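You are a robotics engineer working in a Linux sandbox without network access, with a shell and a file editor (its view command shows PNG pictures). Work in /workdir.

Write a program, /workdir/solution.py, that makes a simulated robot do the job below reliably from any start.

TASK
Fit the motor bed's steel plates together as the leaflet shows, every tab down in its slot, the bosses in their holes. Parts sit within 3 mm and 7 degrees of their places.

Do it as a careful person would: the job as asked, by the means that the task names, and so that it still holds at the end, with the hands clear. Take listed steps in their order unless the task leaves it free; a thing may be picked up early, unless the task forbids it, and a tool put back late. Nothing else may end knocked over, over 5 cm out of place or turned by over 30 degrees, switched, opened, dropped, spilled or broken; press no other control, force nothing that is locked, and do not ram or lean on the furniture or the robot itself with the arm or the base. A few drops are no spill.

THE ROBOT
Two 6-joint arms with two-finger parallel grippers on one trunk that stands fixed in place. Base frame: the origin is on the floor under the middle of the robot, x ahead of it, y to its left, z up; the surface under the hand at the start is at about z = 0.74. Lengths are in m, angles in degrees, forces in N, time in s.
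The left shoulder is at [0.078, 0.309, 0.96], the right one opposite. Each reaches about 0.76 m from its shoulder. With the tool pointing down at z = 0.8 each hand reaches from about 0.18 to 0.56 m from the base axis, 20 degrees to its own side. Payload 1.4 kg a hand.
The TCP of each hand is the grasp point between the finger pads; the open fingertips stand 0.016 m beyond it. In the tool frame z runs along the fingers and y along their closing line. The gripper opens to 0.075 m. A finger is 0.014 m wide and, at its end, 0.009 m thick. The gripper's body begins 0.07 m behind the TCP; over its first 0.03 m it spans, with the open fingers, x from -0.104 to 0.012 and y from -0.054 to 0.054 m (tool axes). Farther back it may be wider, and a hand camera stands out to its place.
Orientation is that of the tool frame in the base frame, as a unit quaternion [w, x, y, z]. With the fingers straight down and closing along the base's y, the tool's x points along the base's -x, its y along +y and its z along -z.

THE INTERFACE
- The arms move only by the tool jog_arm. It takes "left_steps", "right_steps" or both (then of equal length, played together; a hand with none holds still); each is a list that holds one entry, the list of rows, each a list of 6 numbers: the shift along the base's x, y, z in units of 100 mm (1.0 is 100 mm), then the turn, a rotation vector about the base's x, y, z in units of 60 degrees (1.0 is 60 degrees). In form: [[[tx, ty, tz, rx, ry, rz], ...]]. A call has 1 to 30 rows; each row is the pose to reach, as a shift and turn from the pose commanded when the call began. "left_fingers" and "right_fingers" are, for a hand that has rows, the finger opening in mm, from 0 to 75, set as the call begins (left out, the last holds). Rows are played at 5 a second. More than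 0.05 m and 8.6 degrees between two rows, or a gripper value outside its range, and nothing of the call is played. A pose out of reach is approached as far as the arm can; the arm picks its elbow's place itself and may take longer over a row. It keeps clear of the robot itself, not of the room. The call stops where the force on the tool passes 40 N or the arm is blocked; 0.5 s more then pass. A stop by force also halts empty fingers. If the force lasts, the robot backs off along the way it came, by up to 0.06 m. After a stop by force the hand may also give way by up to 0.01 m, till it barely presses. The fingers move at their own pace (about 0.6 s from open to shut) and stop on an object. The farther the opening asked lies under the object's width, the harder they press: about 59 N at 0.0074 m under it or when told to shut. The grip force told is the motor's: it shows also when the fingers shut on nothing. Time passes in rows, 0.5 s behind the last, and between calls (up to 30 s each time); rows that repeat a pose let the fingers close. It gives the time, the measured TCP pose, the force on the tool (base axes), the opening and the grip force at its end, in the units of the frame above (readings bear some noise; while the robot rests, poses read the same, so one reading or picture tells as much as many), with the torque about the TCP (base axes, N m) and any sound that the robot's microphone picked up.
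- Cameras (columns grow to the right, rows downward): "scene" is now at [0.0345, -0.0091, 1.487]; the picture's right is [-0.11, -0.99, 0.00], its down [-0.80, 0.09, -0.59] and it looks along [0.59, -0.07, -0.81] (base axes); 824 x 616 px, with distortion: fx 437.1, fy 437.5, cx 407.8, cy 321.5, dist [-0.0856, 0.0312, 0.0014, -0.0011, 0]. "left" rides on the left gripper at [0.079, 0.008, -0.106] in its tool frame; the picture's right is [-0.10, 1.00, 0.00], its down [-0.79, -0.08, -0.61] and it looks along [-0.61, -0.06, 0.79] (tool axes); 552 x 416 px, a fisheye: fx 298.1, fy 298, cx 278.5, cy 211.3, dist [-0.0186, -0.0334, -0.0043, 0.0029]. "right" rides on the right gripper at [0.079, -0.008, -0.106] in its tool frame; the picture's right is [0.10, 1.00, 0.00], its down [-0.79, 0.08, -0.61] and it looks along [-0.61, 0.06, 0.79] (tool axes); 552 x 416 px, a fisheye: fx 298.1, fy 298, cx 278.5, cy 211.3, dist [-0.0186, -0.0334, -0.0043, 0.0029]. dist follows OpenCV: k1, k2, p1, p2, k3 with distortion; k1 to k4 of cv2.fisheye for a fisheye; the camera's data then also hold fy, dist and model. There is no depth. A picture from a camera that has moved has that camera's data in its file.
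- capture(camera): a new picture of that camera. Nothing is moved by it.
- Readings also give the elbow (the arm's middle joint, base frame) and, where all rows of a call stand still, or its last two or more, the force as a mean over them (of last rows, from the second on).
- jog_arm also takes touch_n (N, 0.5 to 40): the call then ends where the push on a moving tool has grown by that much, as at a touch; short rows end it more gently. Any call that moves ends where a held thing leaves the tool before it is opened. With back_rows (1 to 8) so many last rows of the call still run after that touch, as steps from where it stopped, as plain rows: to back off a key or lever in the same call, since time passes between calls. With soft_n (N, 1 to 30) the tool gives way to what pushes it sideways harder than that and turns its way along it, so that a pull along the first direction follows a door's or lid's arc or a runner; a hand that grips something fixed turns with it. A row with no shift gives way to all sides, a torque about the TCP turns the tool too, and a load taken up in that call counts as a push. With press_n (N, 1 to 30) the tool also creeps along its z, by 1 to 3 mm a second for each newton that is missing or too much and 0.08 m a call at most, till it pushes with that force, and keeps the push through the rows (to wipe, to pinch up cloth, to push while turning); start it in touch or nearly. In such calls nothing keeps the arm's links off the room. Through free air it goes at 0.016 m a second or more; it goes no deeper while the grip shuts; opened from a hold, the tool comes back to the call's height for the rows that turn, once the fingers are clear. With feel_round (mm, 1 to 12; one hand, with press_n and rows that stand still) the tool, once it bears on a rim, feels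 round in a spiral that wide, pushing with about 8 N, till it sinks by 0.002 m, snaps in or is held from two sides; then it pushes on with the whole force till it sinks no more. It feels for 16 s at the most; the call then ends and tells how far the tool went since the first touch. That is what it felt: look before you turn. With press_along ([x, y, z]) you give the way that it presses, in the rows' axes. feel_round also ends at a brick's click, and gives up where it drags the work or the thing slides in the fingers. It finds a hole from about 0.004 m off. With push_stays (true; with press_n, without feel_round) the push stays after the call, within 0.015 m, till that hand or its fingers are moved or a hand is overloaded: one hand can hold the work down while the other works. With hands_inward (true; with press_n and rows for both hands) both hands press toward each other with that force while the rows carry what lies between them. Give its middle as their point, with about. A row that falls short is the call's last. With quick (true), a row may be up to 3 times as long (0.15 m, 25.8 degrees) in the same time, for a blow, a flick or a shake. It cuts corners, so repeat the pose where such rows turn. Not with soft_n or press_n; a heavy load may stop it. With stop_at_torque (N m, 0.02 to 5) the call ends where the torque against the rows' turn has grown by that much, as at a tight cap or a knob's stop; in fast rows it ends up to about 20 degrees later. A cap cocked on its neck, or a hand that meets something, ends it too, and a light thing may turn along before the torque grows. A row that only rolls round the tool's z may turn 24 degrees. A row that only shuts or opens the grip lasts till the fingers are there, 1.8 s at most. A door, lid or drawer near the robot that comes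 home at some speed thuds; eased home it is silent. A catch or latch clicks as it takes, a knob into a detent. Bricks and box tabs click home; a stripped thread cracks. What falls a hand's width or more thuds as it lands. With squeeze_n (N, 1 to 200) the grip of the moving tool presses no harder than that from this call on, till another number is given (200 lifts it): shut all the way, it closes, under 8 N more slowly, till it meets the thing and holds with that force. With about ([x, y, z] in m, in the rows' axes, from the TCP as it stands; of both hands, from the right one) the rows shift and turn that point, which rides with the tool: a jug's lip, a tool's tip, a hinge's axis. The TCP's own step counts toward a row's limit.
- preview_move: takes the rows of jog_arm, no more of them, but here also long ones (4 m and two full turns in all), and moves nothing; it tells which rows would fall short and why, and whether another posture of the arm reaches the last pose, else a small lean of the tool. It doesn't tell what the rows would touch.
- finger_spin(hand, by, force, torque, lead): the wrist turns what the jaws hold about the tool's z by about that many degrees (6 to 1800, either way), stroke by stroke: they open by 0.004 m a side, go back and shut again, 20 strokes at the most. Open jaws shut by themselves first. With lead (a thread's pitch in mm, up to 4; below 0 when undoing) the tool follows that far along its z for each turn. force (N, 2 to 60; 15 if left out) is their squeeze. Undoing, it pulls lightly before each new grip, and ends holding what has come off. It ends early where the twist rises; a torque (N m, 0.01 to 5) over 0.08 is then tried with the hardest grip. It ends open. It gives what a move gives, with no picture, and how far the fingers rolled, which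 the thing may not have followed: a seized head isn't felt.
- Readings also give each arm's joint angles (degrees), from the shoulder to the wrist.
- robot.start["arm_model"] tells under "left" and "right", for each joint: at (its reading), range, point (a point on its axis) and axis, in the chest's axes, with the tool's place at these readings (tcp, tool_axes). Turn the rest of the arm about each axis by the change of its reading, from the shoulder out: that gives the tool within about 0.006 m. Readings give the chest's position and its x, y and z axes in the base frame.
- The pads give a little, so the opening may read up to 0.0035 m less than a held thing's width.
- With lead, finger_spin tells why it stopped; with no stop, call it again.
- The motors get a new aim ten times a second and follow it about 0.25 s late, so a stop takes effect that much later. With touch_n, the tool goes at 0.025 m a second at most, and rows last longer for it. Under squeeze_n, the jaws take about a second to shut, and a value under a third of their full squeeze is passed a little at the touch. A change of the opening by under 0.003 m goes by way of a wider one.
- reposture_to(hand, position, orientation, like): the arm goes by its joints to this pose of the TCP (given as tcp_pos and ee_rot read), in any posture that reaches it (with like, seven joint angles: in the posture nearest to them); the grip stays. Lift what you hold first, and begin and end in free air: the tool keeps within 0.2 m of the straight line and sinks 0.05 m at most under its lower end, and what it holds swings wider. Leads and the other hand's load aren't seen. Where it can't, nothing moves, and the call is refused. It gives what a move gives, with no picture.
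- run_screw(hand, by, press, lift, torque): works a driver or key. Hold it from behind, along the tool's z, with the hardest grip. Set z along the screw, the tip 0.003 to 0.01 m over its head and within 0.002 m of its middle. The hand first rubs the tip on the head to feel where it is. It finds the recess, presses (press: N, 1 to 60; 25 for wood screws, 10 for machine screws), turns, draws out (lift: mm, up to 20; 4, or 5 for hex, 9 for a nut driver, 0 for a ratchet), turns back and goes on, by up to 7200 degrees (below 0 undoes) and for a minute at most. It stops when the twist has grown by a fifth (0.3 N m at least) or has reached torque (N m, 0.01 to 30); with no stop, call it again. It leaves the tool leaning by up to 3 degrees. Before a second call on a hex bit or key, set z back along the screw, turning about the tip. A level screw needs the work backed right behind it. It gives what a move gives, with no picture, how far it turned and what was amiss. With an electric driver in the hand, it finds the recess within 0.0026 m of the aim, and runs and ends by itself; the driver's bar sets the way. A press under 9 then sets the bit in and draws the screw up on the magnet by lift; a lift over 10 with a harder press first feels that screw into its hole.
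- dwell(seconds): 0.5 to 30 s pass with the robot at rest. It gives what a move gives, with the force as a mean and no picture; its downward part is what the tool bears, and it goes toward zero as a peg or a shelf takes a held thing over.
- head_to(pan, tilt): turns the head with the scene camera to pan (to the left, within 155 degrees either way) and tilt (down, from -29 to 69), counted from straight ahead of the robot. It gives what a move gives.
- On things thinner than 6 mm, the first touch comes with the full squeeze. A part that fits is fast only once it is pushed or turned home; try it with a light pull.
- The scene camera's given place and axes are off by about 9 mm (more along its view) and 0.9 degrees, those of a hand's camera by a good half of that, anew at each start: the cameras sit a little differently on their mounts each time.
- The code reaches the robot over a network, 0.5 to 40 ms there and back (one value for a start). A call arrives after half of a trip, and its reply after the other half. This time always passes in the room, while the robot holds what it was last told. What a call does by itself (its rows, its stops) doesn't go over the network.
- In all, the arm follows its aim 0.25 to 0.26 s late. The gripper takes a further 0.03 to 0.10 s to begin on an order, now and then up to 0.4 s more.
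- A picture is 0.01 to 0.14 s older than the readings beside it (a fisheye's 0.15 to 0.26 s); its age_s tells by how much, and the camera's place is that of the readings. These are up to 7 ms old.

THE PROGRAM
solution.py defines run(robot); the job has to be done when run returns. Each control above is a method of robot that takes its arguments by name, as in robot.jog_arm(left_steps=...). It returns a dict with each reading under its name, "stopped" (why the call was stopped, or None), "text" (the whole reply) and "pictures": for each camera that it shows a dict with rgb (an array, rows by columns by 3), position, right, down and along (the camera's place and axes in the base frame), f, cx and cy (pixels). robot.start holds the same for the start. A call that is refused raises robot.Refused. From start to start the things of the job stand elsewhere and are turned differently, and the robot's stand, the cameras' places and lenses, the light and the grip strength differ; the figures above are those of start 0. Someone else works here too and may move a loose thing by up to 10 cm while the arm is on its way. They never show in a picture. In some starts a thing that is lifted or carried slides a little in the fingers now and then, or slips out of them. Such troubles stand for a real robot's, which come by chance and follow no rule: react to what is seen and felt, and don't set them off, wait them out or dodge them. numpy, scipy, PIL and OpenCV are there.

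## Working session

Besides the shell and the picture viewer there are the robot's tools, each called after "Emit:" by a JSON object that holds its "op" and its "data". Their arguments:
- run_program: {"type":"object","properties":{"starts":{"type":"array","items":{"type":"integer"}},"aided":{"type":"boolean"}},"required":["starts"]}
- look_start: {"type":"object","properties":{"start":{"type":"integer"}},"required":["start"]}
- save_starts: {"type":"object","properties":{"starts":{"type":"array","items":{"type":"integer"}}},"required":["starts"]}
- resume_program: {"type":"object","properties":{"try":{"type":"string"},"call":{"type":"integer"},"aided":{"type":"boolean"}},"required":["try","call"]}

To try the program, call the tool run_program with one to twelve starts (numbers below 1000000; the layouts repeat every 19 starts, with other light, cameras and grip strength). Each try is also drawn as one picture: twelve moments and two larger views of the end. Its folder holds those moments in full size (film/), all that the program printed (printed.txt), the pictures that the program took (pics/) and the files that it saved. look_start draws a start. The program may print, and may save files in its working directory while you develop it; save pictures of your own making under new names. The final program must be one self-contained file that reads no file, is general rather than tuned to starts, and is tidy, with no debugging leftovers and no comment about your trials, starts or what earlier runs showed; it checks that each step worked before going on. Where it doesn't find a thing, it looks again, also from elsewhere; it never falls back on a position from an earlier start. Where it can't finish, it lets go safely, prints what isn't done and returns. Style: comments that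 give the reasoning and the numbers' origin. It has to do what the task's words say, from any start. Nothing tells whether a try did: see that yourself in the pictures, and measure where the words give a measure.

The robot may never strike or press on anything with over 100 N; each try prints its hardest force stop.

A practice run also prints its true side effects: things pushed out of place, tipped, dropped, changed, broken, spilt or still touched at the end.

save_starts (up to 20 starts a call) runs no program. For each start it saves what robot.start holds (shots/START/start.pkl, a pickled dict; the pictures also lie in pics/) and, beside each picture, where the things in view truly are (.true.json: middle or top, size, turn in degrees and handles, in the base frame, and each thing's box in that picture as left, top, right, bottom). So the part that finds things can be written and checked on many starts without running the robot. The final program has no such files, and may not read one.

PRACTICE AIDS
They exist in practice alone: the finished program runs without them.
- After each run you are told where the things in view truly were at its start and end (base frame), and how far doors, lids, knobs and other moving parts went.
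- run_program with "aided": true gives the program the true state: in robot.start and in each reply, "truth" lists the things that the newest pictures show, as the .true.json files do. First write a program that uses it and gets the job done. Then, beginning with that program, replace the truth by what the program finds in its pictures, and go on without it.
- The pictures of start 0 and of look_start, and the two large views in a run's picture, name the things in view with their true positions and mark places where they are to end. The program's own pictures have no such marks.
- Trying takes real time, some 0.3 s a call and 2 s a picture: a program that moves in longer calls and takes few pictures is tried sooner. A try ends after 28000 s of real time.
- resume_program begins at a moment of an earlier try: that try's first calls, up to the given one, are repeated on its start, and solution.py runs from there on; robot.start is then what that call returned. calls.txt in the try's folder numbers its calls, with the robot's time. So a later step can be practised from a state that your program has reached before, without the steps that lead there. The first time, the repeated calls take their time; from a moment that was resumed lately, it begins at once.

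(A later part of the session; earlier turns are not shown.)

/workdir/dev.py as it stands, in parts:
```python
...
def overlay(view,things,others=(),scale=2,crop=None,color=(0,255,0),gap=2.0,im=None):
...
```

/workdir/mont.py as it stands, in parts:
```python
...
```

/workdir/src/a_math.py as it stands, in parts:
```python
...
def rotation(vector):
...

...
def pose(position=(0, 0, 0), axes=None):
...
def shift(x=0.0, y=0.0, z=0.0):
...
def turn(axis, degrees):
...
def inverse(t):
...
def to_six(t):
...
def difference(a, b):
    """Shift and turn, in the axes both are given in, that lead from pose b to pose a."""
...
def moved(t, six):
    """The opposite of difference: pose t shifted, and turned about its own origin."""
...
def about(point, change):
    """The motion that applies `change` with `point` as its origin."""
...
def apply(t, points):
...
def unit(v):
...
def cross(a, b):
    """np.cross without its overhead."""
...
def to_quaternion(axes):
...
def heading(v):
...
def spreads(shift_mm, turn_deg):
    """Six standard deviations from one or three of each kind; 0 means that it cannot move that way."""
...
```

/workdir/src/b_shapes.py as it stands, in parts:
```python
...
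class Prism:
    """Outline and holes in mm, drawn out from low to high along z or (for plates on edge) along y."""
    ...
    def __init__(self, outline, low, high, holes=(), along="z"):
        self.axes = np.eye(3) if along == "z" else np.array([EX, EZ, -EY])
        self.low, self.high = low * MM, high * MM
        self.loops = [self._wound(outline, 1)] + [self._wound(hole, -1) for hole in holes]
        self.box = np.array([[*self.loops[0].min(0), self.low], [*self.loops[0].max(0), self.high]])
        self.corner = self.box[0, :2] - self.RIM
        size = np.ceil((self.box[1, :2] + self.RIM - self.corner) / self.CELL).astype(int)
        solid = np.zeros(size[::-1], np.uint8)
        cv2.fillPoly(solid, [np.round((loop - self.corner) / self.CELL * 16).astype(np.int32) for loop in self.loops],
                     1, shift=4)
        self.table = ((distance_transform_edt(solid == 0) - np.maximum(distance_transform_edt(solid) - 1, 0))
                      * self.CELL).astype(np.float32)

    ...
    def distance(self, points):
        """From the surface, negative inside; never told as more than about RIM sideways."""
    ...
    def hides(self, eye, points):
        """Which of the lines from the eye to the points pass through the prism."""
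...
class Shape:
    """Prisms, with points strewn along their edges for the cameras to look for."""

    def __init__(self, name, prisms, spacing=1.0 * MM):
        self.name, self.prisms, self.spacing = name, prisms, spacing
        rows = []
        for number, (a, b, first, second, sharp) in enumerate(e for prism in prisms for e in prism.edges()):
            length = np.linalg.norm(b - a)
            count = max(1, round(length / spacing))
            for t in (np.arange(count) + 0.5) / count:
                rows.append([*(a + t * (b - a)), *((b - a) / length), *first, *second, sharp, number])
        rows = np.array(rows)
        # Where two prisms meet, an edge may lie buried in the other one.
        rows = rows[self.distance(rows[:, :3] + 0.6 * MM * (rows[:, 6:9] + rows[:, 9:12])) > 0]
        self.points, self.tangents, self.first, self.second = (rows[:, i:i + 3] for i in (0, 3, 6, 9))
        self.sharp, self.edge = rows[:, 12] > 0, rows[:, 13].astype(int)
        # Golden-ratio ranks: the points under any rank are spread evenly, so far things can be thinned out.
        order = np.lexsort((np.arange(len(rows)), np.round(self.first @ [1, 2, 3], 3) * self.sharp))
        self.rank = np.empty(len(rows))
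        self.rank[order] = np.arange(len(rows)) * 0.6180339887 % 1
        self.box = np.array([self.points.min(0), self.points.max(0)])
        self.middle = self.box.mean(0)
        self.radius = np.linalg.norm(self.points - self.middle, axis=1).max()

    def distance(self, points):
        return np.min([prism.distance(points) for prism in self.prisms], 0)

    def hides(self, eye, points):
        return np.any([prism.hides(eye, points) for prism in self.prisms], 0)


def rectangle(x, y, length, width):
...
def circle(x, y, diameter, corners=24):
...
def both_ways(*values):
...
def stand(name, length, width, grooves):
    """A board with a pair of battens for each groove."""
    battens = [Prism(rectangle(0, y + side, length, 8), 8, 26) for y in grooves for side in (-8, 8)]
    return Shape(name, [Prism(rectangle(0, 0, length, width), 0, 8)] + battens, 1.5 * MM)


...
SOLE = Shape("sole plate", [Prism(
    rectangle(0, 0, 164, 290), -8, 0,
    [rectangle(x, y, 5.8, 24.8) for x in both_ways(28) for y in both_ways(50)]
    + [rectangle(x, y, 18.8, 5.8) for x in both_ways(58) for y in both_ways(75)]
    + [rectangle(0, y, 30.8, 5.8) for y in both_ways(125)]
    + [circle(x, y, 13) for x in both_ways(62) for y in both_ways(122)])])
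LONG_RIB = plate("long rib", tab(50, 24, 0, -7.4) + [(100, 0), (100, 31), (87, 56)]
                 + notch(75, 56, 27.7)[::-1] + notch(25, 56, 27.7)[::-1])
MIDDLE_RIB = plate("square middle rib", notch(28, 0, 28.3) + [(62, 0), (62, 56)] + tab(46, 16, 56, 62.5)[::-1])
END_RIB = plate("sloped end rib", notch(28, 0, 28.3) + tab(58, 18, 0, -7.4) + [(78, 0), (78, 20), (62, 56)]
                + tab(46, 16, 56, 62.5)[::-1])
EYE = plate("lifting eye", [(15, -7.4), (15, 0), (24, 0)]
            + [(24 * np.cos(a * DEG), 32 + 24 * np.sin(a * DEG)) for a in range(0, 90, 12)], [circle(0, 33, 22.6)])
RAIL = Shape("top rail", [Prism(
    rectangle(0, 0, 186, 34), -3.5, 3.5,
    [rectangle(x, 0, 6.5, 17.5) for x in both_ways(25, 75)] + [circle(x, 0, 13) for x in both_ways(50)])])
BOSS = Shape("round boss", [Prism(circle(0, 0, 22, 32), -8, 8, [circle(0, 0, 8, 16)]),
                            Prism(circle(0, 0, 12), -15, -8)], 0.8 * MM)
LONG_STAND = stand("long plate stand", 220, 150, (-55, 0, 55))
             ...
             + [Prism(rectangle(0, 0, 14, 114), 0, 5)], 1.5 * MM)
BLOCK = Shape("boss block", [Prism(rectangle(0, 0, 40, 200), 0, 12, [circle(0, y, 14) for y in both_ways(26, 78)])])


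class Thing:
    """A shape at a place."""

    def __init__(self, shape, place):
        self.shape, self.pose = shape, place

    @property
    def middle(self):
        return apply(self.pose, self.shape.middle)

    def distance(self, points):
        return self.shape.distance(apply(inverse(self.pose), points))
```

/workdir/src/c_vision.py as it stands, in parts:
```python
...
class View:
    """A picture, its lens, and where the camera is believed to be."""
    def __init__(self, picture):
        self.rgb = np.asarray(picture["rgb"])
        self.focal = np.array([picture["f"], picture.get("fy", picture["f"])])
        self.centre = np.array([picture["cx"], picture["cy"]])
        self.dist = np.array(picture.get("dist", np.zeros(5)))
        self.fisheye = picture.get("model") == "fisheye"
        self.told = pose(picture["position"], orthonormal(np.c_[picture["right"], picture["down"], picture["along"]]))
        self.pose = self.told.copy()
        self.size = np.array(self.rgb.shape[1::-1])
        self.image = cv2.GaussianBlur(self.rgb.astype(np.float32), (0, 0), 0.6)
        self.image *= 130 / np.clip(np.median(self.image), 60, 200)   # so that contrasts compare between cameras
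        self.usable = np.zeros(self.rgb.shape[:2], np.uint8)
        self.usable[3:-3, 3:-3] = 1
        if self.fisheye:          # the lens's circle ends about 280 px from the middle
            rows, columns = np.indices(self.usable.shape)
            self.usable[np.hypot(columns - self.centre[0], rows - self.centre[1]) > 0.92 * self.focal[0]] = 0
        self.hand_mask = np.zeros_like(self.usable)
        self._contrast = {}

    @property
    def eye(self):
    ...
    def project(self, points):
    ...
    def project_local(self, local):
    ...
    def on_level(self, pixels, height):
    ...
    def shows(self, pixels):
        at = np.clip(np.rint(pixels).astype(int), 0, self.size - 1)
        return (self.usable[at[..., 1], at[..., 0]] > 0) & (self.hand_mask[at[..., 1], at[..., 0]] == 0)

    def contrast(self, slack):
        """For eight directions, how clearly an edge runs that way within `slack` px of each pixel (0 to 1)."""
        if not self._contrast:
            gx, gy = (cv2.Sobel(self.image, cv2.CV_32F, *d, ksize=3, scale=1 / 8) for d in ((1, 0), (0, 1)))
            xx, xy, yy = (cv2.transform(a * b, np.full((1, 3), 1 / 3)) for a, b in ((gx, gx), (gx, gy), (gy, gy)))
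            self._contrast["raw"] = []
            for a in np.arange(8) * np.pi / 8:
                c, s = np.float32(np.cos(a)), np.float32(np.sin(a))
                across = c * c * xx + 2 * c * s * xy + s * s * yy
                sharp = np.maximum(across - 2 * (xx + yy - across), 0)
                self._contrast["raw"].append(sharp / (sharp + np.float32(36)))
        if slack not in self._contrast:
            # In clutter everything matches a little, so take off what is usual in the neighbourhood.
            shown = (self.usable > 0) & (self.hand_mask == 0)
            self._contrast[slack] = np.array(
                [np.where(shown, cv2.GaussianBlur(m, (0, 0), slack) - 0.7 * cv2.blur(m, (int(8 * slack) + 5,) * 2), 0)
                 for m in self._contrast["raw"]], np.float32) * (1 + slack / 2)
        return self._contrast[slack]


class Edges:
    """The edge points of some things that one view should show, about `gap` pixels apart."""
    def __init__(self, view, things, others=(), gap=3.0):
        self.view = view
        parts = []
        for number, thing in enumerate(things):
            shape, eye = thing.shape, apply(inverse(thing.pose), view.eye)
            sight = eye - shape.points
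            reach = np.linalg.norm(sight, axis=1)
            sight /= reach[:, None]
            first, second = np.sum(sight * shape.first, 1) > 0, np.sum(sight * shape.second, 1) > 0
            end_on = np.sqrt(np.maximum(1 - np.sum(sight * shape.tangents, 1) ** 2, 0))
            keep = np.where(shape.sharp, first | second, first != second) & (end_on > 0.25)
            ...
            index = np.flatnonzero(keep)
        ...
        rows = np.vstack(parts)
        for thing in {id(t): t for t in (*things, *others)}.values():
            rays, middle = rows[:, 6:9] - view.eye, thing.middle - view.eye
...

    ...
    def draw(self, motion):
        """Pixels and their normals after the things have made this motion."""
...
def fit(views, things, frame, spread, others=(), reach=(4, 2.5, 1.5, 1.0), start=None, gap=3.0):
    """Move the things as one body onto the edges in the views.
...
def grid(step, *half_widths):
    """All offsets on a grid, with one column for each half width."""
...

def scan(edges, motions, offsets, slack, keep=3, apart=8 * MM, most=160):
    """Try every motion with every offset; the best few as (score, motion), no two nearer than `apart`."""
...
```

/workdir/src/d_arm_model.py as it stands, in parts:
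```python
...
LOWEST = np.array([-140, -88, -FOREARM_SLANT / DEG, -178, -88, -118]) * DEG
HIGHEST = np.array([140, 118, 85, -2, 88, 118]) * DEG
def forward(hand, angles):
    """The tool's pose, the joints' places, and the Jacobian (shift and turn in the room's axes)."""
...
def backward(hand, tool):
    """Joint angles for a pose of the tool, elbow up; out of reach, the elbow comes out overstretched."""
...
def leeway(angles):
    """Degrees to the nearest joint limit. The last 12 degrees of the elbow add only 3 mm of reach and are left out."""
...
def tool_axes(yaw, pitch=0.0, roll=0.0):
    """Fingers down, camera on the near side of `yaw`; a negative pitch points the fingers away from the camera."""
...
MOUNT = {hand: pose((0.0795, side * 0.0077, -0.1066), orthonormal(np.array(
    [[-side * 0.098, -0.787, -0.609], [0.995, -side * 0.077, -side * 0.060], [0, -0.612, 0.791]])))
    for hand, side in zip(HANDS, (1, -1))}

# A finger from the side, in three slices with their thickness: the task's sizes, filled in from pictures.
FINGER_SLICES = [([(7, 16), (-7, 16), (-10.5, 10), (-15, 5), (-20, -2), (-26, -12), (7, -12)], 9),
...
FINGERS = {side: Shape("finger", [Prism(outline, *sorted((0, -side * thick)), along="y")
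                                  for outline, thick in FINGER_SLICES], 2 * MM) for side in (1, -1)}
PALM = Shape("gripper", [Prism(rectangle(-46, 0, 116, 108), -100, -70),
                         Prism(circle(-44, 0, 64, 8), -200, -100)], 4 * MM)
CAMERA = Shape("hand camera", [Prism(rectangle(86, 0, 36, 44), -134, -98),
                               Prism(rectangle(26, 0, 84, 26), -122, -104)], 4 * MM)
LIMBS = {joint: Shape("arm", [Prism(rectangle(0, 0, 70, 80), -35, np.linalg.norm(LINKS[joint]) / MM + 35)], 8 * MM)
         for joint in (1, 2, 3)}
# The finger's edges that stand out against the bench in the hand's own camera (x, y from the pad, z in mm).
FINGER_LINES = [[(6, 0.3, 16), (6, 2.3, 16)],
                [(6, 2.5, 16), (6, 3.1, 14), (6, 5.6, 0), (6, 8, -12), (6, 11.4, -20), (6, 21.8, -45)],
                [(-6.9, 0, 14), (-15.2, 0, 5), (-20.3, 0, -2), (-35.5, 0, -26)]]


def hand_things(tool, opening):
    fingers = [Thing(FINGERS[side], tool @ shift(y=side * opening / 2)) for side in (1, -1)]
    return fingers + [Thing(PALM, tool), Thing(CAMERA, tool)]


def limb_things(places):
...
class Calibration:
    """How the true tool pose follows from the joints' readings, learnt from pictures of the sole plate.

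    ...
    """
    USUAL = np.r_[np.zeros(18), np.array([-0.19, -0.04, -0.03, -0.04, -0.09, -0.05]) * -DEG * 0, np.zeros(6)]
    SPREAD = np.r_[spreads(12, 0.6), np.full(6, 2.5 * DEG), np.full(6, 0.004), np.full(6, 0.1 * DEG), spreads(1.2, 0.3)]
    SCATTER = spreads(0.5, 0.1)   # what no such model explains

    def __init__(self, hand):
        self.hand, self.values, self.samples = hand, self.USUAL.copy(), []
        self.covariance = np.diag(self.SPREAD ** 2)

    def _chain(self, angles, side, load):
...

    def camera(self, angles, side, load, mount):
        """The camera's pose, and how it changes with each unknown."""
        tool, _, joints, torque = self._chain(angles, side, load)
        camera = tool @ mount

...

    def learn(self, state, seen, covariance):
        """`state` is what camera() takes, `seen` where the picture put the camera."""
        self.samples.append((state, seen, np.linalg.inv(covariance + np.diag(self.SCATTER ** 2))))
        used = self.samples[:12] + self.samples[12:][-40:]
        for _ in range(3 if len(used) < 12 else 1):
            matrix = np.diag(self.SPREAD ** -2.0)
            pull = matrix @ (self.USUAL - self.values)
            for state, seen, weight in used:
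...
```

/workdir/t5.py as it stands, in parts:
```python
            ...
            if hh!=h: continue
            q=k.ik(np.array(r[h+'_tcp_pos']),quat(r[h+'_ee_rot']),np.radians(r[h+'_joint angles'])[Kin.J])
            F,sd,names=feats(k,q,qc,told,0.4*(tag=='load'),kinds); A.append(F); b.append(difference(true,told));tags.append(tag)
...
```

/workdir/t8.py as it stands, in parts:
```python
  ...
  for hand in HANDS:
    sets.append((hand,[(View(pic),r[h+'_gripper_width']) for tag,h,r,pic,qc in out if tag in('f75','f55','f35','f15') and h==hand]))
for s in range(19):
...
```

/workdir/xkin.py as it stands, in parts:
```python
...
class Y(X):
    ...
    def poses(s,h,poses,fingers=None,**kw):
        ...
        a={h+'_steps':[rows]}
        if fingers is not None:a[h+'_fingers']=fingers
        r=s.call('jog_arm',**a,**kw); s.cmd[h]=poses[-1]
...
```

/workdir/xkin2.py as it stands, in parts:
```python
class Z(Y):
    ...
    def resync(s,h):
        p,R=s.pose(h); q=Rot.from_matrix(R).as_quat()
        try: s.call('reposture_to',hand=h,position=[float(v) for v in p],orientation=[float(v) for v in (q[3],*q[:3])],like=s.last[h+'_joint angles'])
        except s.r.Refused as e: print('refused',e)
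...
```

```bash
cd /workdir; python3 - <<'E'
s=open('src/d_arm_model.py').read()
s=s.replace("""    USUAL = np.r_[np.zeros(18), np.array([-0.19, -0.04, -0.03, -0.04, -0.09, -0.05]) * -DEG * 0, np.zeros(6)]
    SPREAD = np.r_[spreads(12, 0.6), np.full(6, 2.5 * DEG), np.full(6, 0.004), np.full(6, 0.1 * DEG), spreads(1.2, 0.3)]
""","""    # Give (rad per N m) and backlash (degrees) as measured on these arms; the task tells how far the zeros stray.
    USUAL = np.r_[np.zeros(4), -0.7 * DEG, np.zeros(7), np.array([0, 0.4, 1, 6, 4, 0.5]) / 1000,
                  np.array([-0.19, -0.04, -0.02, -0.04, -0.07, -0.04]) * DEG, np.zeros(6)]
    SPREAD = np.r_[spreads(14, 0.7), np.full(6, 2.5 * DEG), np.array([1, 1, 2, 3, 3, 2]) / 1000, np.full(6, 0.04 * DEG),
                   spreads(0.8, 0.25)]
""")
s=s.replace("""FINGER_LINES = [[(6, 0.3, 16), (6, 2.3, 16)],
                [(6, 2.5, 16), (6, 3.1, 14), (6, 5.6, 0), (6, 8, -12), (6, 11.4, -20), (6, 21.8, -45)],
                [(-6.9, 0, 14), (-15.2, 0, 5), (-20.3, 0, -2), (-35.5, 0, -26)]]""","""FINGER_LINES = [[(6.6, 0.3, 14.3), (6.6, 2.3, 14.3)],
                [(6.6, 2.5, 14.3), (6.6, 3.1, 12.3), (6.6, 5.6, -1.7), (6.6, 8, -13.7), (6.6, 11.4, -21.7), (6.6, 21.8, -46.7)],
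                [(-6.3, 0, 12.3), (-14.6, 0, 3.3), (-19.7, 0, -3.7), (-34.9, 0, -27.7)]]""")
open('src/d_arm_model.py','w').write(s)

s=open('src/b_shapes.py').read()
s=s.replace("""        self.box = np.array([self.points.min(0), self.points.max(0)])
""","""        self.probes = self.points[self.rank < spacing / (4 * MM)]   # enough to feel for collisions
        self.box = np.array([self.points.min(0), self.points.max(0)])
""")
s=s.replace("""[circle(0, y, 14) for y in""","""[circle(0, y, 13.6) for y in""").replace("rectangle(x, 0, 6.5, 17.5)","rectangle(x, 0, 6.4, 17.2)").replace("circle(x, 0, 13) for x in both_ways(50)","circle(x, 0, 12.8) for x in both_ways(50)")
s=s.replace("Prism(circle(0, 0, 22, 32), -8, 8","Prism(circle(0, 0, 21.6, 32), -8, 8").replace("Prism(circle(0, 0, 12), -15, -8)","Prism(circle(0, 0, 12), -14.5, -8)")
s=s.replace("Prism(rectangle(0, y + side, length, 8), 8, 26)","Prism(rectangle(0, y + side, length - 6, 8), 8, 26)")
s=s[:s.index('class Thing:')]+'''class Thing:
    """A shape at a place."""

    def __init__(self, shape, place):
        self.shape, self.pose = shape, place

    @property
    def middle(self):
        return apply(self.pose, self.shape.middle)

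    @property
    def probes(self):
        return apply(self.pose, self.shape.probes)

    def nearest(self, points, limit):
        """Distance to the nearest of the points, negative if one is inside, `limit` at most."""
        local = (points - self.pose[:3, 3]) @ self.pose[:3, :3]
        local = local[np.all((local > self.shape.box[0] - limit) & (local < self.shape.box[1] + limit), 1)]
        return min(limit, self.shape.distance(local).min()) if len(local) else limit


class Obstacles:
    """The bench top, the things on it, and a wall at the back that stands for the leaflet and the boxes."""
    FAR = 25 * MM                 # any larger clearance is told as this

    def __init__(self, things, wall=np.inf):
        self.things, self.wall = list(things), wall
        self.probes = [thing.probes for thing in self.things]
        self.low, self.high = (np.array([end(p, 0) for p in self.probes]).reshape(-1, 3) for end in (np.min, np.max))

    def clearance(self, movers, table=TABLE):
        least = self.FAR
        for mover in movers:
            probes = mover.probes
            low, high = probes.min(0), probes.max(0)
            least = min(least, low[2] - table, self.wall - high[0])
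            for i in np.flatnonzero(np.all((self.low < high + least + 3 * MM) & (self.high > low - least - 3 * MM), 1)):
                least = min(least, self.things[i].nearest(probes, max(least, 0)), mover.nearest(self.probes[i], max(least, 0)))
        return least
'''
open('src/b_shapes.py','w').write(s)
E
cat > src/e_arm.py <<'E'


# --------------------------------------------------------------------------------------
# Driving an arm. All moves are planned in joint angles and sent as rows of poses.
# --------------------------------------------------------------------------------------

class Trouble(Exception):
    """A step went wrong in a way that a fresh look and another try may mend."""


class Link:
    """The robot, with its newest readings."""

    def __init__(self, robot):
        self.robot, self.reading = robot, robot.start

    def call(self, control, **arguments):
        self.reading = getattr(self.robot, control)(**arguments)
        return self.reading

    def picture(self, camera):
        return View(self.robot.capture(camera=camera)["pictures"][camera])


class Arm:
    STIFFNESS = np.array([80.0, 80.0, 80.0, 40.0, 10.0, 10.0])         # N m per rad, from the sag under a known load
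    FRICTION = np.array([0.25, 0.75, 0.55, 0.4, 0.38, 0.4]) * DEG      # by this much a joint trails its command

    def __init__(self, link, hand):
        self.link, self.hand = link, hand
        self.calibration = Calibration(hand)
        self.mount = MOUNT[hand]
        self.friction = self.FRICTION.copy()
        self.trim = np.zeros(6)       # what the command needs on top of friction and load, learnt as it goes
        self.side = np.zeros(6)       # the way each joint last moved
        self.drift = np.zeros(6)      # what the newest picture showed beyond the calibration
        self.held, self.grip = None, None
        self.aim = self.goal = self.angles
        self.aim_known = False

    @property
    def angles(self):
        """The joints as read, in this program's counting."""
        q = np.array(self.link.reading[self.hand + "_joint angles"])[[0, 1, 3, 4, 5, 6]] - [0, 0, 90, 90, 90, 0]
        mirror = 1 if self.hand == "left" else -1
        return q * [-mirror, 1, 1, 1, mirror, mirror] * DEG

    @property
    def opening(self):
        return self.link.reading[self.hand + "_gripper_width"]

    @property
    def load(self):
        return self.held.shape.mass if self.held else 0.0

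    def tool_at(self, angles):
        return moved(self.calibration.tool(angles, self.side, self.load)[0], self.drift)

    @property
    def tool(self):
        return self.tool_at(self.angles)

    def angles_for(self, tool):
        """The readings at which the tool truly is at this pose."""
        target = backward(self.hand, tool)
        angles = target - self.calibration.values[6:12]
        for _ in range(4):
            angles = backward(self.hand, moved(forward(self.hand, angles)[0], difference(tool, self.tool_at(angles))))
        return angles

    def things(self, angles=None, opening=None):
        """The hand and the arm as shapes."""
        tool, places = self.calibration.tool(self.angles if angles is None else angles, self.side, self.load)
        return hand_things(moved(tool, self.drift), self.opening if opening is None else opening) + limb_things(places)

    def _play(self, aims, **options):
        """Send commanded angles, one row each."""
        while len(aims):
            origin = forward(self.hand, self.aim)[0]
            rows = np.array([difference(forward(self.hand, aim)[0], origin) for aim in aims[:30]])
            rows = rows[:max(1, np.sum(np.cumsum(np.linalg.norm(rows[:, 3:], axis=1) > 100 * DEG) == 0))]
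            steps = {self.hand + "_steps": [(rows / np.repeat([0.1, 60 * DEG], 3)).tolist()]}
            reply = self.link.call("jog_arm", **steps, **options)
            self.aim, aims = aims[len(rows) - 1], aims[len(rows):]
            if reply["stopped"] or "short by" in reply["text"]:
                self.aim = self.goal = self.angles
                self.aim_known = False
                raise Trouble(f"the {self.hand} arm stopped: {reply['stopped'] or 'out of reach'}")

    def renew_aim(self):
        """After a stop the commanded pose is known only roughly; a move to where the arm is sets it anew."""
        here = forward(self.hand, self.angles)[0]
        try:
            self.link.call("reposture_to", hand=self.hand, position=here[:3, 3].tolist(),
                           orientation=to_quaternion(here[:3, :3]), like=list(self.link.reading[self.hand + "_joint angles"]))
        except self.link.robot.Refused:
            return
        self.aim, self.goal, self.aim_known = backward(self.hand, here), self.angles, True

    def follow(self, path, push=None, bear=1.0, fingers=None):
        """Go through these readings, one row each.

        The joints are soft, so the command leads each by its friction, and by the bend that the load (`bear` of it)
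        and the wanted `push` (force and the point where it acts, one pair a row) will cause.
        """
        aims, last = [], self.aim
        for row, angles in enumerate(path):
            self.side = np.clip(self.side + (angles - self.goal) / (0.06 * DEG), -1, 1)
            self.goal = angles
            tool, _, slopes = forward(self.hand, angles)
            forces = [] if push is None else [(push[row][0], apply(tool, push[row][1]))]
            if self.held:
                forces.append((EZ * 9.81 * self.load * bear, apply(tool @ self.grip, self.held.shape.middle)))
            wrench = sum((np.r_[force, cross(at - tool[:3, 3], force)] for force, at in forces), np.zeros(6))
            aim = angles + self.side * self.friction + self.trim + slopes.T @ wrench / self.STIFFNESS
            aim = np.clip(aim, LOWEST + np.array([1, 1, 4, 1, 1, 1]) * DEG, HIGHEST - DEG / 2)
            aims += self.between(last, aim, 45 * MM, 7.5)
            last = aim
        self._play(aims, **({} if fingers is None else {self.hand + "_fingers": float(fingers / MM)}))

    def between(self, start, end, step, degrees, ease=False):
        """Angles from start to end, so close that the tool moves `step` and turns `degrees` at most."""
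        poses = [forward(self.hand, start + (end - start) * t)[0] for t in np.linspace(0, 1, 5)]
        pace = 4 * max(np.linalg.norm(difference(a, b).reshape(2, 3), axis=1) @ np.diag([1 / step, 1 / (degrees * DEG)]) @ axis
                       for a, b in zip(poses, poses[1:]) for axis in np.eye(2))
        count = int(pace * (1.35 if ease else 1.05)) + (2 if ease else 1)
        t = np.arange(1, count + 1) / count
        if ease:                  # gentle at both ends, so that nothing held is shaken
            t = t - 0.55 * np.sin(2 * np.pi * t) / (2 * np.pi)
        return [start + (end - start) * share for share in t]

    def straight(self, start, end, step, degrees=4.0):
        """Angles along the straight way between two poses of the tool."""
        change = difference(end, start)
        count = max(1, int(np.ceil(max(np.linalg.norm(change[:3]) / step, np.linalg.norm(change[3:]) / (degrees * DEG)) - 1e-6)))
        return [self.angles_for(moved(start, change * (i + 1) / count)) for i in range(count)]

    def learn_lag(self, rate):
        """In free air, whatever the joints still miss goes into the next commands."""
        miss = np.clip(self.goal - self.angles, -1.5 * DEG, 1.5 * DEG)
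        self.trim = self.trim + rate * miss
        self.friction = np.clip(self.friction + 0.12 * miss * self.side, 0.5 * self.FRICTION, 1.8 * self.FRICTION)
E
python3 - <<'E'
s=open('/workdir/src/b_shapes.py').read()
s=s.replace("""        self.middle = self.box.mean(0)
""","""        self.middle = self.box.mean(0)
        self.mass = 7850 * sum(prism.volume for prism in prisms)    # if it is of steel
""")
s=s.replace("""        self.table = ((distance""","""        self.volume = solid.sum() * self.CELL ** 2 * (self.high - self.low)
        self.table = ((distance""")
open('/workdir/src/b_shapes.py','w').write(s)
exec(open('/workdir/dev.py').read())
print([(S.name,round(S.mass,3),len(S.probes)) for S in (SOLE,LONG_RIB,MIDDLE_RIB,END_RIB,EYE,RAIL,BOSS,FINGERS[1],PALM,CAMERA,LIMBS[1])])
E
```

```text
[('sole plate', np.float64(2.89), 1130), ('long rib', np.float64(0.421), 420), ('square middle rib', np.float64(0.272), 281), ('sloped end rib', np.float64(0.331), 329), ('lifting eye', np.float64(0.091), 195), ('top rail', np.float64(0.321), 480), ('round boss', np.float64(0.049), 285), ('finger', np.float64(0.707), 298), ('gripper', np.float64(5.273), 504), ('hand camera', np.float64(0.775), 220), ('arm', np.float64(14.88), 244)]
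```

```bash
cd /workdir; python3 - <<'E'
s=open('src/c_vision.py').read()
i=s.index('def scan(edges')
s=s[:i]+'''def scan(sets, motions, offsets, slack, keep=3, apart=8 * MM, most=160):
    """Try every motion with every offset on sets of Edges; the best few motions, no two nearer than `apart`."""
    sets = [edges for edges in sets if len(edges)]
    hits = []
    for motion in motions if sets else ():
        score = np.zeros(len(offsets), np.float32)
        for edges in sets:
            view, stride = edges.view, 1 + len(edges) // most
            points, _, normals = (column[::stride] for column in edges.draw(motion))
            direction = np.rint(np.arctan2(normals[:, 1], normals[:, 0]) / (np.pi / 8)).astype(int) % 8
            local = ((points - view.eye) @ view.pose[:3, :3]).astype(np.float32)
            local = local + (offsets @ view.pose[:3, :3]).astype(np.float32)[:, None]
            at = np.clip(np.rint(view.project_local(local)).astype(int), 0, view.size - 1)
            score += view.contrast(slack)[direction, at[..., 1], at[..., 0]].sum(1) * stride
        for _ in range(keep):
            best = score.argmax()
            hits.append((float(score[best]), pose(offsets[best]) @ motion))
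            score[np.linalg.norm(offsets - offsets[best], axis=1) < apart] = -np.inf
    kept = []
    for _, motion in sorted(hits, key=lambda hit: -hit[0]):
        probe = sets[0].points[::1 + len(sets[0]) // 12]
        if all(np.linalg.norm(apply(motion, probe) - apply(other, probe), axis=1).max() > apart for other in kept):
            kept.append(motion)
            if len(kept) == keep:
                break
    return kept


def best_fit(views, things, frame, spread, others, motions, **options):
    """The best of the fits that start from each of the motions."""
    fits = [fit(views, things, frame, spread, others, start=to_six(inverse(frame) @ motion @ frame), **options)
            for motion in motions or [np.eye(4)]]
    return max(fits, key=lambda result: result.evidence)


class EdgeMap:
    """The edges of several views, drawn onto level planes over the bench.

    A level edge falls on the same cells from every view only in the plane at its true height, so it adds up there.
    Each cell holds the edge's clearness times the cosine and sine of twice its direction; clutter averages out.
    """
    CELL, STEP = 1.5 * MM, 4 * MM
    CORNER, SIZE = np.array([0.16, -0.66]), (512, 880)

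    def __init__(self, views):
        self.views, self.levels = views, {}

    def level(self, number):
        if number not in self.levels:
            cells = np.indices(np.array(self.SIZE) // 8).transpose(1, 2, 0) * 8 + 3.5
            points = np.dstack([self.CORNER + cells * self.CELL, np.full(cells.shape[:2], TABLE + number * self.STEP)])
            total, count = np.zeros((2, *self.SIZE), np.float32), np.zeros(self.SIZE, np.float32)
            for view in self.views:
                sight = points - view.eye
                pixels = view.project(points)
                pixels[unit(sight) @ view.pose[:3, 2] < 0.3] = -1000
                pixels = cv2.resize(pixels.astype(np.float32), self.SIZE[::-1])
                # Pixels to a cell, along the foreshortened way: coarse views count less.
                detail = view.focal[0] * self.CELL * np.abs(sight[..., 2]) / np.sum(sight ** 2, 2)
                weight = cv2.resize(np.minimum(detail, 1).astype(np.float32), self.SIZE[::-1])
                weight *= cv2.erode(cv2.remap(view.usable, pixels, None, cv2.INTER_NEAREST), np.ones((3, 3)))
                image = cv2.remap(view.image, pixels, None, cv2.INTER_LINEAR)
                gy, gx = (cv2.Sobel(image, cv2.CV_32F, *d, ksize=3, scale=1 / 8) for d in ((1, 0), (0, 1)))
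                xx, xy, yy = (cv2.transform(a * b, np.full((1, 3), 1 / 3)) for a, b in ((gx, gx), (gx, gy), (gy, gy)))
                scale = weight / (xx + yy + 36)
                total += [(yy - xx) * scale, -2 * xy * scale]
                count += weight
            self.levels[number] = np.array([cv2.GaussianBlur(part / (count + 0.3), (0, 0), 0.8) for part in total])
        return self.levels[number]

    def match(self, points, tangents, low, high):
        """The mean clearness of edges at these points, for each shift of them between the cells low and high."""
        score = np.zeros(high - low, np.float32)
        twice = 2 * np.arctan2(tangents[:, 1], tangents[:, 0])
        for cell, number, angle in zip(np.rint(points[:, :2] / self.CELL).astype(int),
                                       np.rint((points[:, 2] - TABLE) / self.STEP).astype(int), twice):
            first, last = np.maximum(low + cell, 0), np.minimum(high + cell, self.SIZE)
            if np.all(last > first):
                part = score[tuple(map(slice, first - low - cell, last - low - cell))]
                for plane, share in zip(self.level(number), (np.cos(angle), np.sin(angle))):
                    part += plane[tuple(map(slice, first, last))] * np.float32(share)
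        return score / len(points)

    def find(self, points, tangents, poses, keep, apart, region=None):
        """Where on the bench these edges, in one of the poses about the origin, match best: (score, pose) pairs."""
        low, high = np.zeros(2, int), np.array(self.SIZE)
        if region is not None:
            low, high = (np.clip(np.rint((np.array(end) - self.CORNER) / self.CELL).astype(int), 0, self.SIZE) for end in region)
        best, which = np.full(high - low, -1.0, np.float32), np.zeros(high - low, int)
        for number, start in enumerate(poses):
            score = self.match(apply(start, points), tangents @ start[:3, :3].T, low, high)
            which[score > best] = number
            best = np.maximum(best, score)
        found = []
        for _ in range(keep):
            cell = np.unravel_index(best.argmax(), best.shape)
            found.append((float(best[cell]), shift(*(self.CORNER + (low + cell) * self.CELL)) @ poses[which[cell]]))
            cv2.circle(best, (int(cell[1]), int(cell[0])), round(apart / self.CELL), -1.0, -1)
        return found


def top_edges(things, most):
    """Points and tangents on the rims of the things' upward faces."""
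    rows = []
    for thing in things:
        shape, up = thing.shape, thing.pose[2, :3]
        on_top = shape.sharp & (np.maximum(shape.first @ up, shape.second @ up) > 0.9)
        rows.append(np.c_[apply(thing.pose, shape.points), shape.tangents @ thing.pose[:3, :3].T,
                          shape.rank / shape.spacing][on_top])
    rows = np.vstack(rows)
    rows = rows[np.argsort(rows[:, 6])[:most]]
    return rows[:, :3], rows[:, 3:6]
'''
s=s.replace("""        self.hand_mask = np.zeros_like(self.usable)
""","")
s=s.replace("""        return (self.usable[at[..., 1], at[..., 0]] > 0) & (self.hand_mask[at[..., 1], at[..., 0]] == 0)
""","""        return self.usable[at[..., 1], at[..., 0]] > 0
""")
s=s.replace("""            shown = (self.usable > 0) & (self.hand_mask == 0)
""","").replace("np.where(shown, cv2","np.where(self.usable, cv2")
s=s.replace("""    def contrast(self, slack):""","""    def blank(self, outline, margin):
        \"\"\"Leave out what lies behind this outline (points in the camera's frame), and `margin` px around it.\"\"\"
        corners = [np.rint(self.project_local(outline)).astype(np.int32)]
        cv2.fillPoly(self.usable, corners, 0)
        cv2.polylines(self.usable, corners, True, 0, 2 * margin + 1)

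    def contrast(self, slack):""")
s=s.replace("""        self._contrast = {}

    @property""","""        self.blockers = []        # parts of the robot that stood in the way
        self._contrast = {}

    @property""")
s=s.replace("for t in (*things, *others)}","for t in (*things, *others, *view.blockers)}")
open('src/c_vision.py','w').write(s)

s=open('src/b_shapes.py').read()
s=s.replace('''    """Prisms, with points strewn along their edges for the cameras to look for."""

    def __init__(self, name, prisms, spacing=1.0 * MM):
        self.name, self.prisms, self.spacing = name, prisms, spacing
        rows = []
        for number, (a, b, first, second, sharp) in enumerate(e for prism in prisms for e in prism.edges()):
''','''    """Prisms (or bare lines, in mm), with points strewn along their edges for the cameras to look for."""

    def __init__(self, name, prisms, spacing=1.0 * MM, lines=()):
        self.name, self.prisms, self.spacing = name, prisms, spacing
        edges = [edge for prism in prisms for edge in prism.edges()]
        edges += [(a * MM, b * MM, EX, -EX, True) for line in lines for a, b in zip(line, line[1:])]
        rows = []
        for number, (a, b, first, second, sharp) in enumerate(edges):
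''')
s=s.replace("return np.min([prism.distance(points) for prism in self.prisms], 0)","return np.min([np.ones(len(points))] + [prism.distance(points) for prism in self.prisms], 0)")
s=s.replace("return np.any([prism.hides(eye, points) for prism in self.prisms], 0)","return np.any([np.zeros(len(points), bool)] + [prism.hides(eye, points) for prism in self.prisms], 0)")
open('src/b_shapes.py','w').write(s)

s=open('src/d_arm_model.py').read()
s=s.replace('''

def hand_things(''','''FINGER_WIRES = {side: Shape("finger", [], lines=[np.array(line) * [1, side, 1] for line in FINGER_LINES]) for side in (1, -1)}


def find_mount(hand, pictures, opening):
    """The camera's pose in the tool's frame, from where the open fingers show in its pictures."""
    views = [View(picture) for picture in pictures]
    for view in views:
        view.pose = MOUNT[hand]
    wires = [Thing(FINGER_WIRES[side], shift(y=side * opening / 2)) for side in (1, -1)]
    starts = scan([Edges(view, wires) for view in views], [np.eye(4)], grid(1.2 * MM, *[13 * MM] * 3), 1.5, 4, 3 * MM)
    result = best_fit(views, wires, MOUNT[hand], spreads(4, 0.35), (), starts, gap=2)
    return inverse(result.motion) @ MOUNT[hand]


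def blank_own_hand(view, mount, opening):
    back = inverse(mount)
    outer = FINGER_LINES[0] + FINGER_LINES[1] + [(7, 25.5, -57), (9, 25.5, -70), (-20, 25.5, -70)]
    for side in (1, -1):
        for inner in ([(-50, 0, -45)] + FINGER_LINES[2][::-1], [(7, 0, -70)]):
            view.blank(apply(back, (np.array(outer + inner) * MM + [0, opening / 2, 0]) * [1, side, 1]), 3)
    rim = [(9, y, -61) for y in range(-55, 56, 10)] + [(30, y, -106) for y in (55, 20, -20, -55)]
    view.blank(apply(back, np.array(rim) * MM), 3)


def hand_things(''')
s=s.replace("""        self.hand, self.values, self.samples = hand, self.USUAL.copy(), []
""","""        self.hand, self.values, self.samples = hand, self.USUAL.copy(), []
        self.mount = MOUNT[hand]
""").replace("def camera(self, angles, side, load, mount):","def camera(self, angles, side, load):").replace("camera = tool @ mount","camera = tool @ self.mount")
s=s.replace("""np.diag(self.SCATTER ** 2))))
        used""","""np.diag(self.SCATTER ** 2))))
        self.solve()

    def solve(self):
        used""")
open('src/d_arm_model.py','w').write(s)
s=open('src/e_arm.py').read()
s=s.replace("""        self.mount = MOUNT[hand]
""","").replace("""return View(self.robot.capture(camera=camera)["pictures"][camera])""","""return self.robot.capture(camera=camera)["pictures"][camera]""")
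open('src/e_arm.py','w').write(s)
E
cat > src/f_bench.py <<'E'


# --------------------------------------------------------------------------------------
# The bench: what is known to be where, and looking and moving about on it.
# --------------------------------------------------------------------------------------

def note(*words):
    print(*words, flush=True)


def other(hand):
    return HANDS[hand == "left"]


def viewpoint(hand, target, yaw, pitch, distance, roll=0.0, aside=0.0):
    """The tool's pose from which the target shows 17 degrees above the picture's middle, clear of the fingers."""
    camera = pose(axes=tool_axes(yaw, pitch, roll)) @ MOUNT[hand]
    sight = camera[:3, :3] @ rotation(EY * aside * DEG) @ rotation(EX * 17 * DEG) @ EZ
    return pose(target - sight * distance, camera[:3, :3]) @ inverse(MOUNT[hand])


class Bench:
    """The sole plate, where the first scene picture puts it, is the measure of all places."""

    def __init__(self, robot):
        self.link = Link(robot)
        self.arms = {hand: Arm(self.link, hand) for hand in HANDS}
        self.sole = None
        self.fitted = []          # parts that are in their places
        self.loose = []           # parts that are not
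        self.fixtures = []        # stands, rest and block
        self.floor = TABLE + 0.085    # till the bench is surveyed, stay above the tallest thing on it
        self.wall = 0.72
        self.scene_error = np.eye(4)

    @property
    def things(self):
        return ([self.sole] if self.sole else []) + self.fitted + self.loose + self.fixtures

    def obstacles(self, arm, without=()):
        """All that this arm and its load must keep clear of."""
        things = [thing for thing in self.things if thing is not arm.held and thing not in without]
        return Obstacles(things + self.arms[other(arm.hand)].things(), self.wall, self.floor)

    # ---- moving ----

    def clearance(self, arm, angles, obstacles, opening=None):
        things = arm.things(angles, opening)
        if arm.held:
            things.append(Thing(arm.held.shape, things[2].pose @ arm.grip))
        return obstacles.clearance(things)

    def route(self, arm, goal, opening=None):
        """Postures to go through, by the joints, to reach the goal without touching anything."""
        obstacles, start = self.obstacles(arm), arm.goal
        need = min(20 * MM, *(self.clearance(arm, end, obstacles, opening) - 2 * MM for end in (start, goal)))

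        def raised(angles, by):
            angles = arm.angles_for(shift(z=by) @ arm.tool_at(angles))
            return np.clip(angles, LOWEST + np.array([3, 3, 14, 3, 3, 3]) * DEG, HIGHEST - 3 * DEG)
        detours = [[]] + [vias for by in (0.04, 0.1) for vias in
                          ([raised(start, by)], [raised(goal, by)], [raised(start, by), raised(goal, by)])]
        detours.append([raised(start, 0.1), self.parking(arm), raised(goal, 0.1)])
        for vias in detours:
            stops = [start, *vias, goal]
            if all(self.clearance(arm, angles, obstacles, opening) >= need
                   for a, b in zip(stops, stops[1:]) for angles in arm.between(a, b, 20 * MM, 6)):
                return stops[1:]
        return None

    def travel(self, arm, goal, fingers=None):
        if not arm.aim_known:
            arm.renew_aim()
        stops = self.route(arm, goal, fingers)
        if stops is None:
            raise Trouble(f"no clear way for the {arm.hand} arm")
        step = 30 * MM if arm.held else 40 * MM
        path = [angles for a, b in zip([arm.goal] + stops, stops) for angles in arm.between(a, b, step, 6.5, ease=True)]
        arm.drift = np.zeros(6)
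        # The last rows stand still, as a hand's picture is a quarter of a second old when it comes.
        arm.follow(path + [goal] * 2, fingers=fingers)
        arm.learn_lag(0.2)

    def parking(self, arm):
        side = 1 if arm.hand == "left" else -1
        return backward(arm.hand, pose((0.22, side * 0.55, 0.96), tool_axes(side * 30, -10)))

    def park(self, arm):
        if np.abs(arm.goal - self.parking(arm)).max() > DEG:
            self.travel(arm, self.parking(arm))

    # ---- looking ----

    def register(self, view, spread):
        """Correct the camera's pose by the sole plate and what is fitted on it; the fit, if they show well enough."""
        anchors, frame = [self.sole] + self.fitted, pose(view.eye)
        edges = Edges(view, anchors, self.things)
        if len(edges) < 100:
            return None
        middle = edges.points.mean(0)
        doubt = np.linalg.norm(spread[:3]) + np.linalg.norm(spread[3:]) * np.linalg.norm(middle - view.eye)
        result = fit([view], anchors, frame, spread, self.things) if doubt < 6 * MM else None
        if result is None or result.support < 0.5:
            wide = np.clip(1.5 * doubt, 10 * MM, 40 * MM)
            turns = [0] + both_ways(3, 6) if doubt > 12 * MM else [0]
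            depths = [0] + both_ways(0.012) if doubt > 12 * MM else [0]
            motions = [about(middle, turn(EZ, a)) @ pose(unit(middle - view.eye) * d) for a in turns for d in depths]
            starts = scan([edges], motions, grid(2 * MM, wide, wide) @ view.pose[:3, :2].T, 2.0)
            result = best_fit([view], anchors, frame, np.maximum(spread, spreads(2, 0.4)), self.things, starts,
                              reach=(6, 4, 2.5, 1.5, 1, 1))
        if result.support < 0.4 or result.count < 80:
            return None
        view.pose = inverse(result.motion) @ view.pose
        return result

    def look(self, camera):
        """A new picture, with the camera's pose as well as it can be known."""
        picture = self.link.picture(camera)
        view = View(picture)
        view.picture = picture
        view.blockers = [thing for hand in HANDS if hand != camera for thing in self.arms[hand].things()]
        if camera == "scene":
            view.pose = view.told @ self.scene_error
            view.anchored = self.sole is not None and self.register(view, spreads(1, 0.15)) is not None
            return view
        arm = self.arms[camera]
        calibration = arm.calibration
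        state = (backward(camera, view.told @ inverse(MOUNT[camera])), arm.side, arm.load)
        view.pose, slopes = calibration.camera(*state)
        blank_own_hand(view, calibration.mount, arm.opening)
        spread = 1.5 * np.sqrt(np.diag(slopes @ calibration.covariance @ slopes.T) + calibration.SCATTER ** 2)
        if arm.held:
            arm.held.pose = view.pose @ inverse(calibration.mount) @ arm.grip
        result = self.register(view, spread)
        view.anchored = result is not None
        if view.anchored and np.all(np.diag(result.covariance) < spreads(1.0, 0.25) ** 2):
            calibration.learn(state, view.pose, result.covariance)
        tool = view.pose @ inverse(calibration.mount)
        arm.drift = difference(tool, calibration.tool(*state)[0])
        if arm.held:
            arm.held.pose = tool @ arm.grip
        return view

    def find_sole(self):
        for pan, tilt in ((0, 58), (12, 50), (-12, 64)):
            self.link.call("head_to", pan=pan, tilt=tilt)
            view = self.look("scene")
            level = shift(z=TABLE + 8 * MM)
            turns = [turn(EZ, a) @ level for a in range(-90, 90, 3)]
            fits = []
            for _, place in EdgeMap([view]).find(*top_edges([Thing(SOLE, np.eye(4))], 200), turns, 4, 12 * MM,
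                                                 ((0.25, -0.3), (0.7, 0.3))):
                sole = Thing(SOLE, place)
                # The camera is off by about 9 mm and 0.9 degrees; seen from the plate, that is a tilt and a lift.
                result = fit([view], [sole], place, spreads((5, 5, 12), (0.9, 0.9, 3)), reach=(5, 4, 2.5, 1.5, 1, 1))
                fits.append((result.evidence, result.support, result.motion @ place))
            _, support, seen = max(fits, key=lambda entry: entry[0])
            if support > 0.4:
                spot = view.on_level(view.project(seen[:3, 3]), level[2, 3])
                self.sole = Thing(SOLE, pose(spot) @ turn(EZ, heading(seen[:3, 0])))
                view.pose = self.sole.pose @ inverse(seen) @ view.pose
                self.scene_error = inverse(view.told) @ view.pose
                return view
        raise Trouble("the sole plate is not to be seen")

    def calibrate(self, arm):
        """Look at the sole plate from postures like those of the work. The pictures also serve the survey."""
        side = 1 if arm.hand == "right" else -1
        middle, views, pictures = self.sole.pose[:3, 3], [], [self.link.robot.start["pictures"][arm.hand]]
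        arm.calibration.mount = find_mount(arm.hand, pictures, arm.opening)
        # Shift of the aim from the plate's middle (ahead, outward), then yaw, pitch, roll and aside in degrees.
        for ahead, outward, *angles in ((0, 0, 35, -10, 0, 0), (-0.03, 0, 100, -5, 10, 0), (0.08, -0.05, 60, -40, -10, 0),
                                        (0.18, 0, 25, -35, 0, 0), (0.18, 0.16, 15, -35, 0, 0), (0, 0.06, -15, -5, -12, 0),
                                        (0, 0.2, 0, -15, 10, 0), (0, 0.26, 70, -25, 0, 0)):
            yaw, pitch, roll, aside = angles
            obstacles = self.obstacles(arm)
            for distance, more in itertools.product((0.26, 0.3, 0.34, 0.38), (0, -10, -20)):
                goal = arm.angles_for(viewpoint(arm.hand, middle + [ahead, -side * outward, 0], side * yaw, pitch + more,
                                                distance, side * roll, side * aside))
                if leeway(goal) > 4 and self.clearance(arm, goal, obstacles) >= Obstacles.FAR:
                    self.travel(arm, goal)
                    views.append(self.look(arm.hand))
                    pictures.append(views[-1].picture)
                    break
            if len(pictures) == 5:
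                arm.calibration.mount = find_mount(arm.hand, pictures, arm.opening)
                arm.calibration.solve()
        self.park(arm)
        return views
E
python3 - <<'E'
s=open('/workdir/src/b_shapes.py').read()
s=s.replace("""    def __init__(self, things, wall=np.inf):
        self.things, self.wall = list(things), wall
""","""    def __init__(self, things, wall=np.inf, floor=TABLE):
        self.things, self.wall, self.floor = list(things), wall, floor
""").replace("def clearance(self, movers, table=TABLE):","def clearance(self, movers):").replace("low[2] - table","low[2] - self.floor")
open('/workdir/src/b_shapes.py','w').write(s)
E
cat > build.py <<'E'
import glob,sys
s=''.join(open(f).read() for f in sorted(glob.glob('/workdir/src/*.py')))
for f in sys.argv[1:]: s+='\n\n'+open(f).read()
open('/workdir/solution.py','w').write(s); compile(s,'s','exec'); print(s.count('\n'),'lines')
E
cat > rec.py <<'E'
# dev only: records every reply (without pixels) so that a run can be replayed offline
import pickle,time,traceback,os
class Recorder:
    def __init__(s,robot):
        s._r=robot; s.start=robot.start; s.Refused=robot.Refused; s.log=[('start',{},s._strip(robot.start))]
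    def _strip(s,r):
        r=dict(r); r['pictures']={k:{a:b for a,b in p.items() if a!='rgb'} for k,p in r.get('pictures',{}).items()}; return r
    def __getattr__(s,name):
        def f(**kw):
            try: r=getattr(s._r,name)(**kw)
            except s.Refused as e: s.log.append((name,kw,{'refused':str(e)})); raise
            s.log.append((name,kw,s._strip(r))); return r
        return f
    def save(s): pickle.dump(s.log,open('log.pkl','wb'))
E
cat > e5.py <<'E'
def run(robot):
    robot=Recorder(robot); out={}
    try:
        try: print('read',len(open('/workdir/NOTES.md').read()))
        except Exception as e: print('no read',e)
        b=Bench(robot)
        for arm in b.arms.values(): b.park(arm)
        views=[b.find_sole()]
        for h in HANDS: views+=b.calibrate(b.arms[h])
        print(b.sole.pose[:3,3],[int(v.anchored) for v in views[1:]],[len(a.calibration.samples) for a in b.arms.values()],time.process_time())
    except Exception: traceback.print_exc()
    finally: robot.save()
E
python3 build.py rec.py e5.py; python3 - <<'E'
exec(open('/workdir/dev.py').read())
class R:
    def __init__(s): s.start=pickle.load(open('shots/0/start.pkl','rb'))
    def head_to(s,**k): return s.start
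    def capture(s,camera): return s.start
b=Bench(R()); t=time.time(); v=b.find_sole(); print(time.time()-t,b.sole.pose[:3,3]*1000,heading(b.sole.pose[:3,0]),to_six(b.scene_error)*1000)
for h in HANDS:
    a=b.arms[h]; t=time.time(); a.calibration.mount=find_mount(h,[b.link.reading['pictures'][h]],a.opening); print(time.time()-t,difference(a.calibration.mount,MOUNT[h])*1000, a.tool[:3,3],b.parking(a)/DEG,b.route(a,b.parking(a)),time.time()-t)
v=b.look('right'); print(v.anchored); im=v.rgb[...,::-1].copy(); im[v.usable==0,1]=140; cv2.imwrite('v/a.png',overlay(v,[b.sole],im=im,scale=1))
E
```

```text
1184 lines
4.346639633178711 [447.43 -49.45 748.  ] 0.17491010014139968 [ 1.01 -3.51  9.74 -5.58 -1.19  0.87]
0.640570878982544 [ 3.07  0.34 -5.21  6.23  8.66 -0.46] [0.28 0.43 0.95] [ 56.15   5.78  12.11 -26.88  -4.39 -25.81] [array([ 0.98,  0.1 ,  0.21, -0.47, -0.08, -0.45])] 0.7002835273742676
0.37645435333251953 [ 0.32 -2.03  3.48 -8.67 -0.43  1.58] [ 0.32 -0.23  0.96] [-56.15   5.78  12.11 -26.88   4.39  25.81] [array([-0.98,  0.1 ,  0.21, -0.47,  0.08,  0.45])] 0.4487111568450928
True
```

View /workdir/v/a.png

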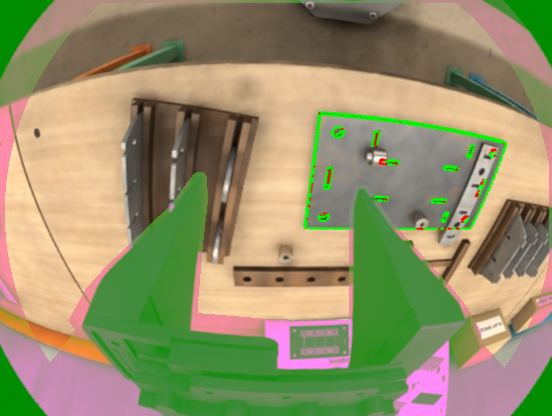

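```bash
cd /workdir; sed -i 's/SPREAD = np.r_\[spreads(14, 0.7)/SPREAD = np.r_[spreads((20, 20, 6), 0.7)/; s/\[(30, y, -106) for y in (55, 20, -20, -55)\]/[(12, y, -100) for y in (55, 20)] + [(30, 0, -106)] + [(12, y, -100) for y in (-20, -55)]/' src/d_arm_model.py; sed -i 's/10 \* MM, 40 \* MM)/10 * MM, 56 * MM)/' src/f_bench.py; python3 build.py rec.py e5.py
```

```text
1184 lines
```

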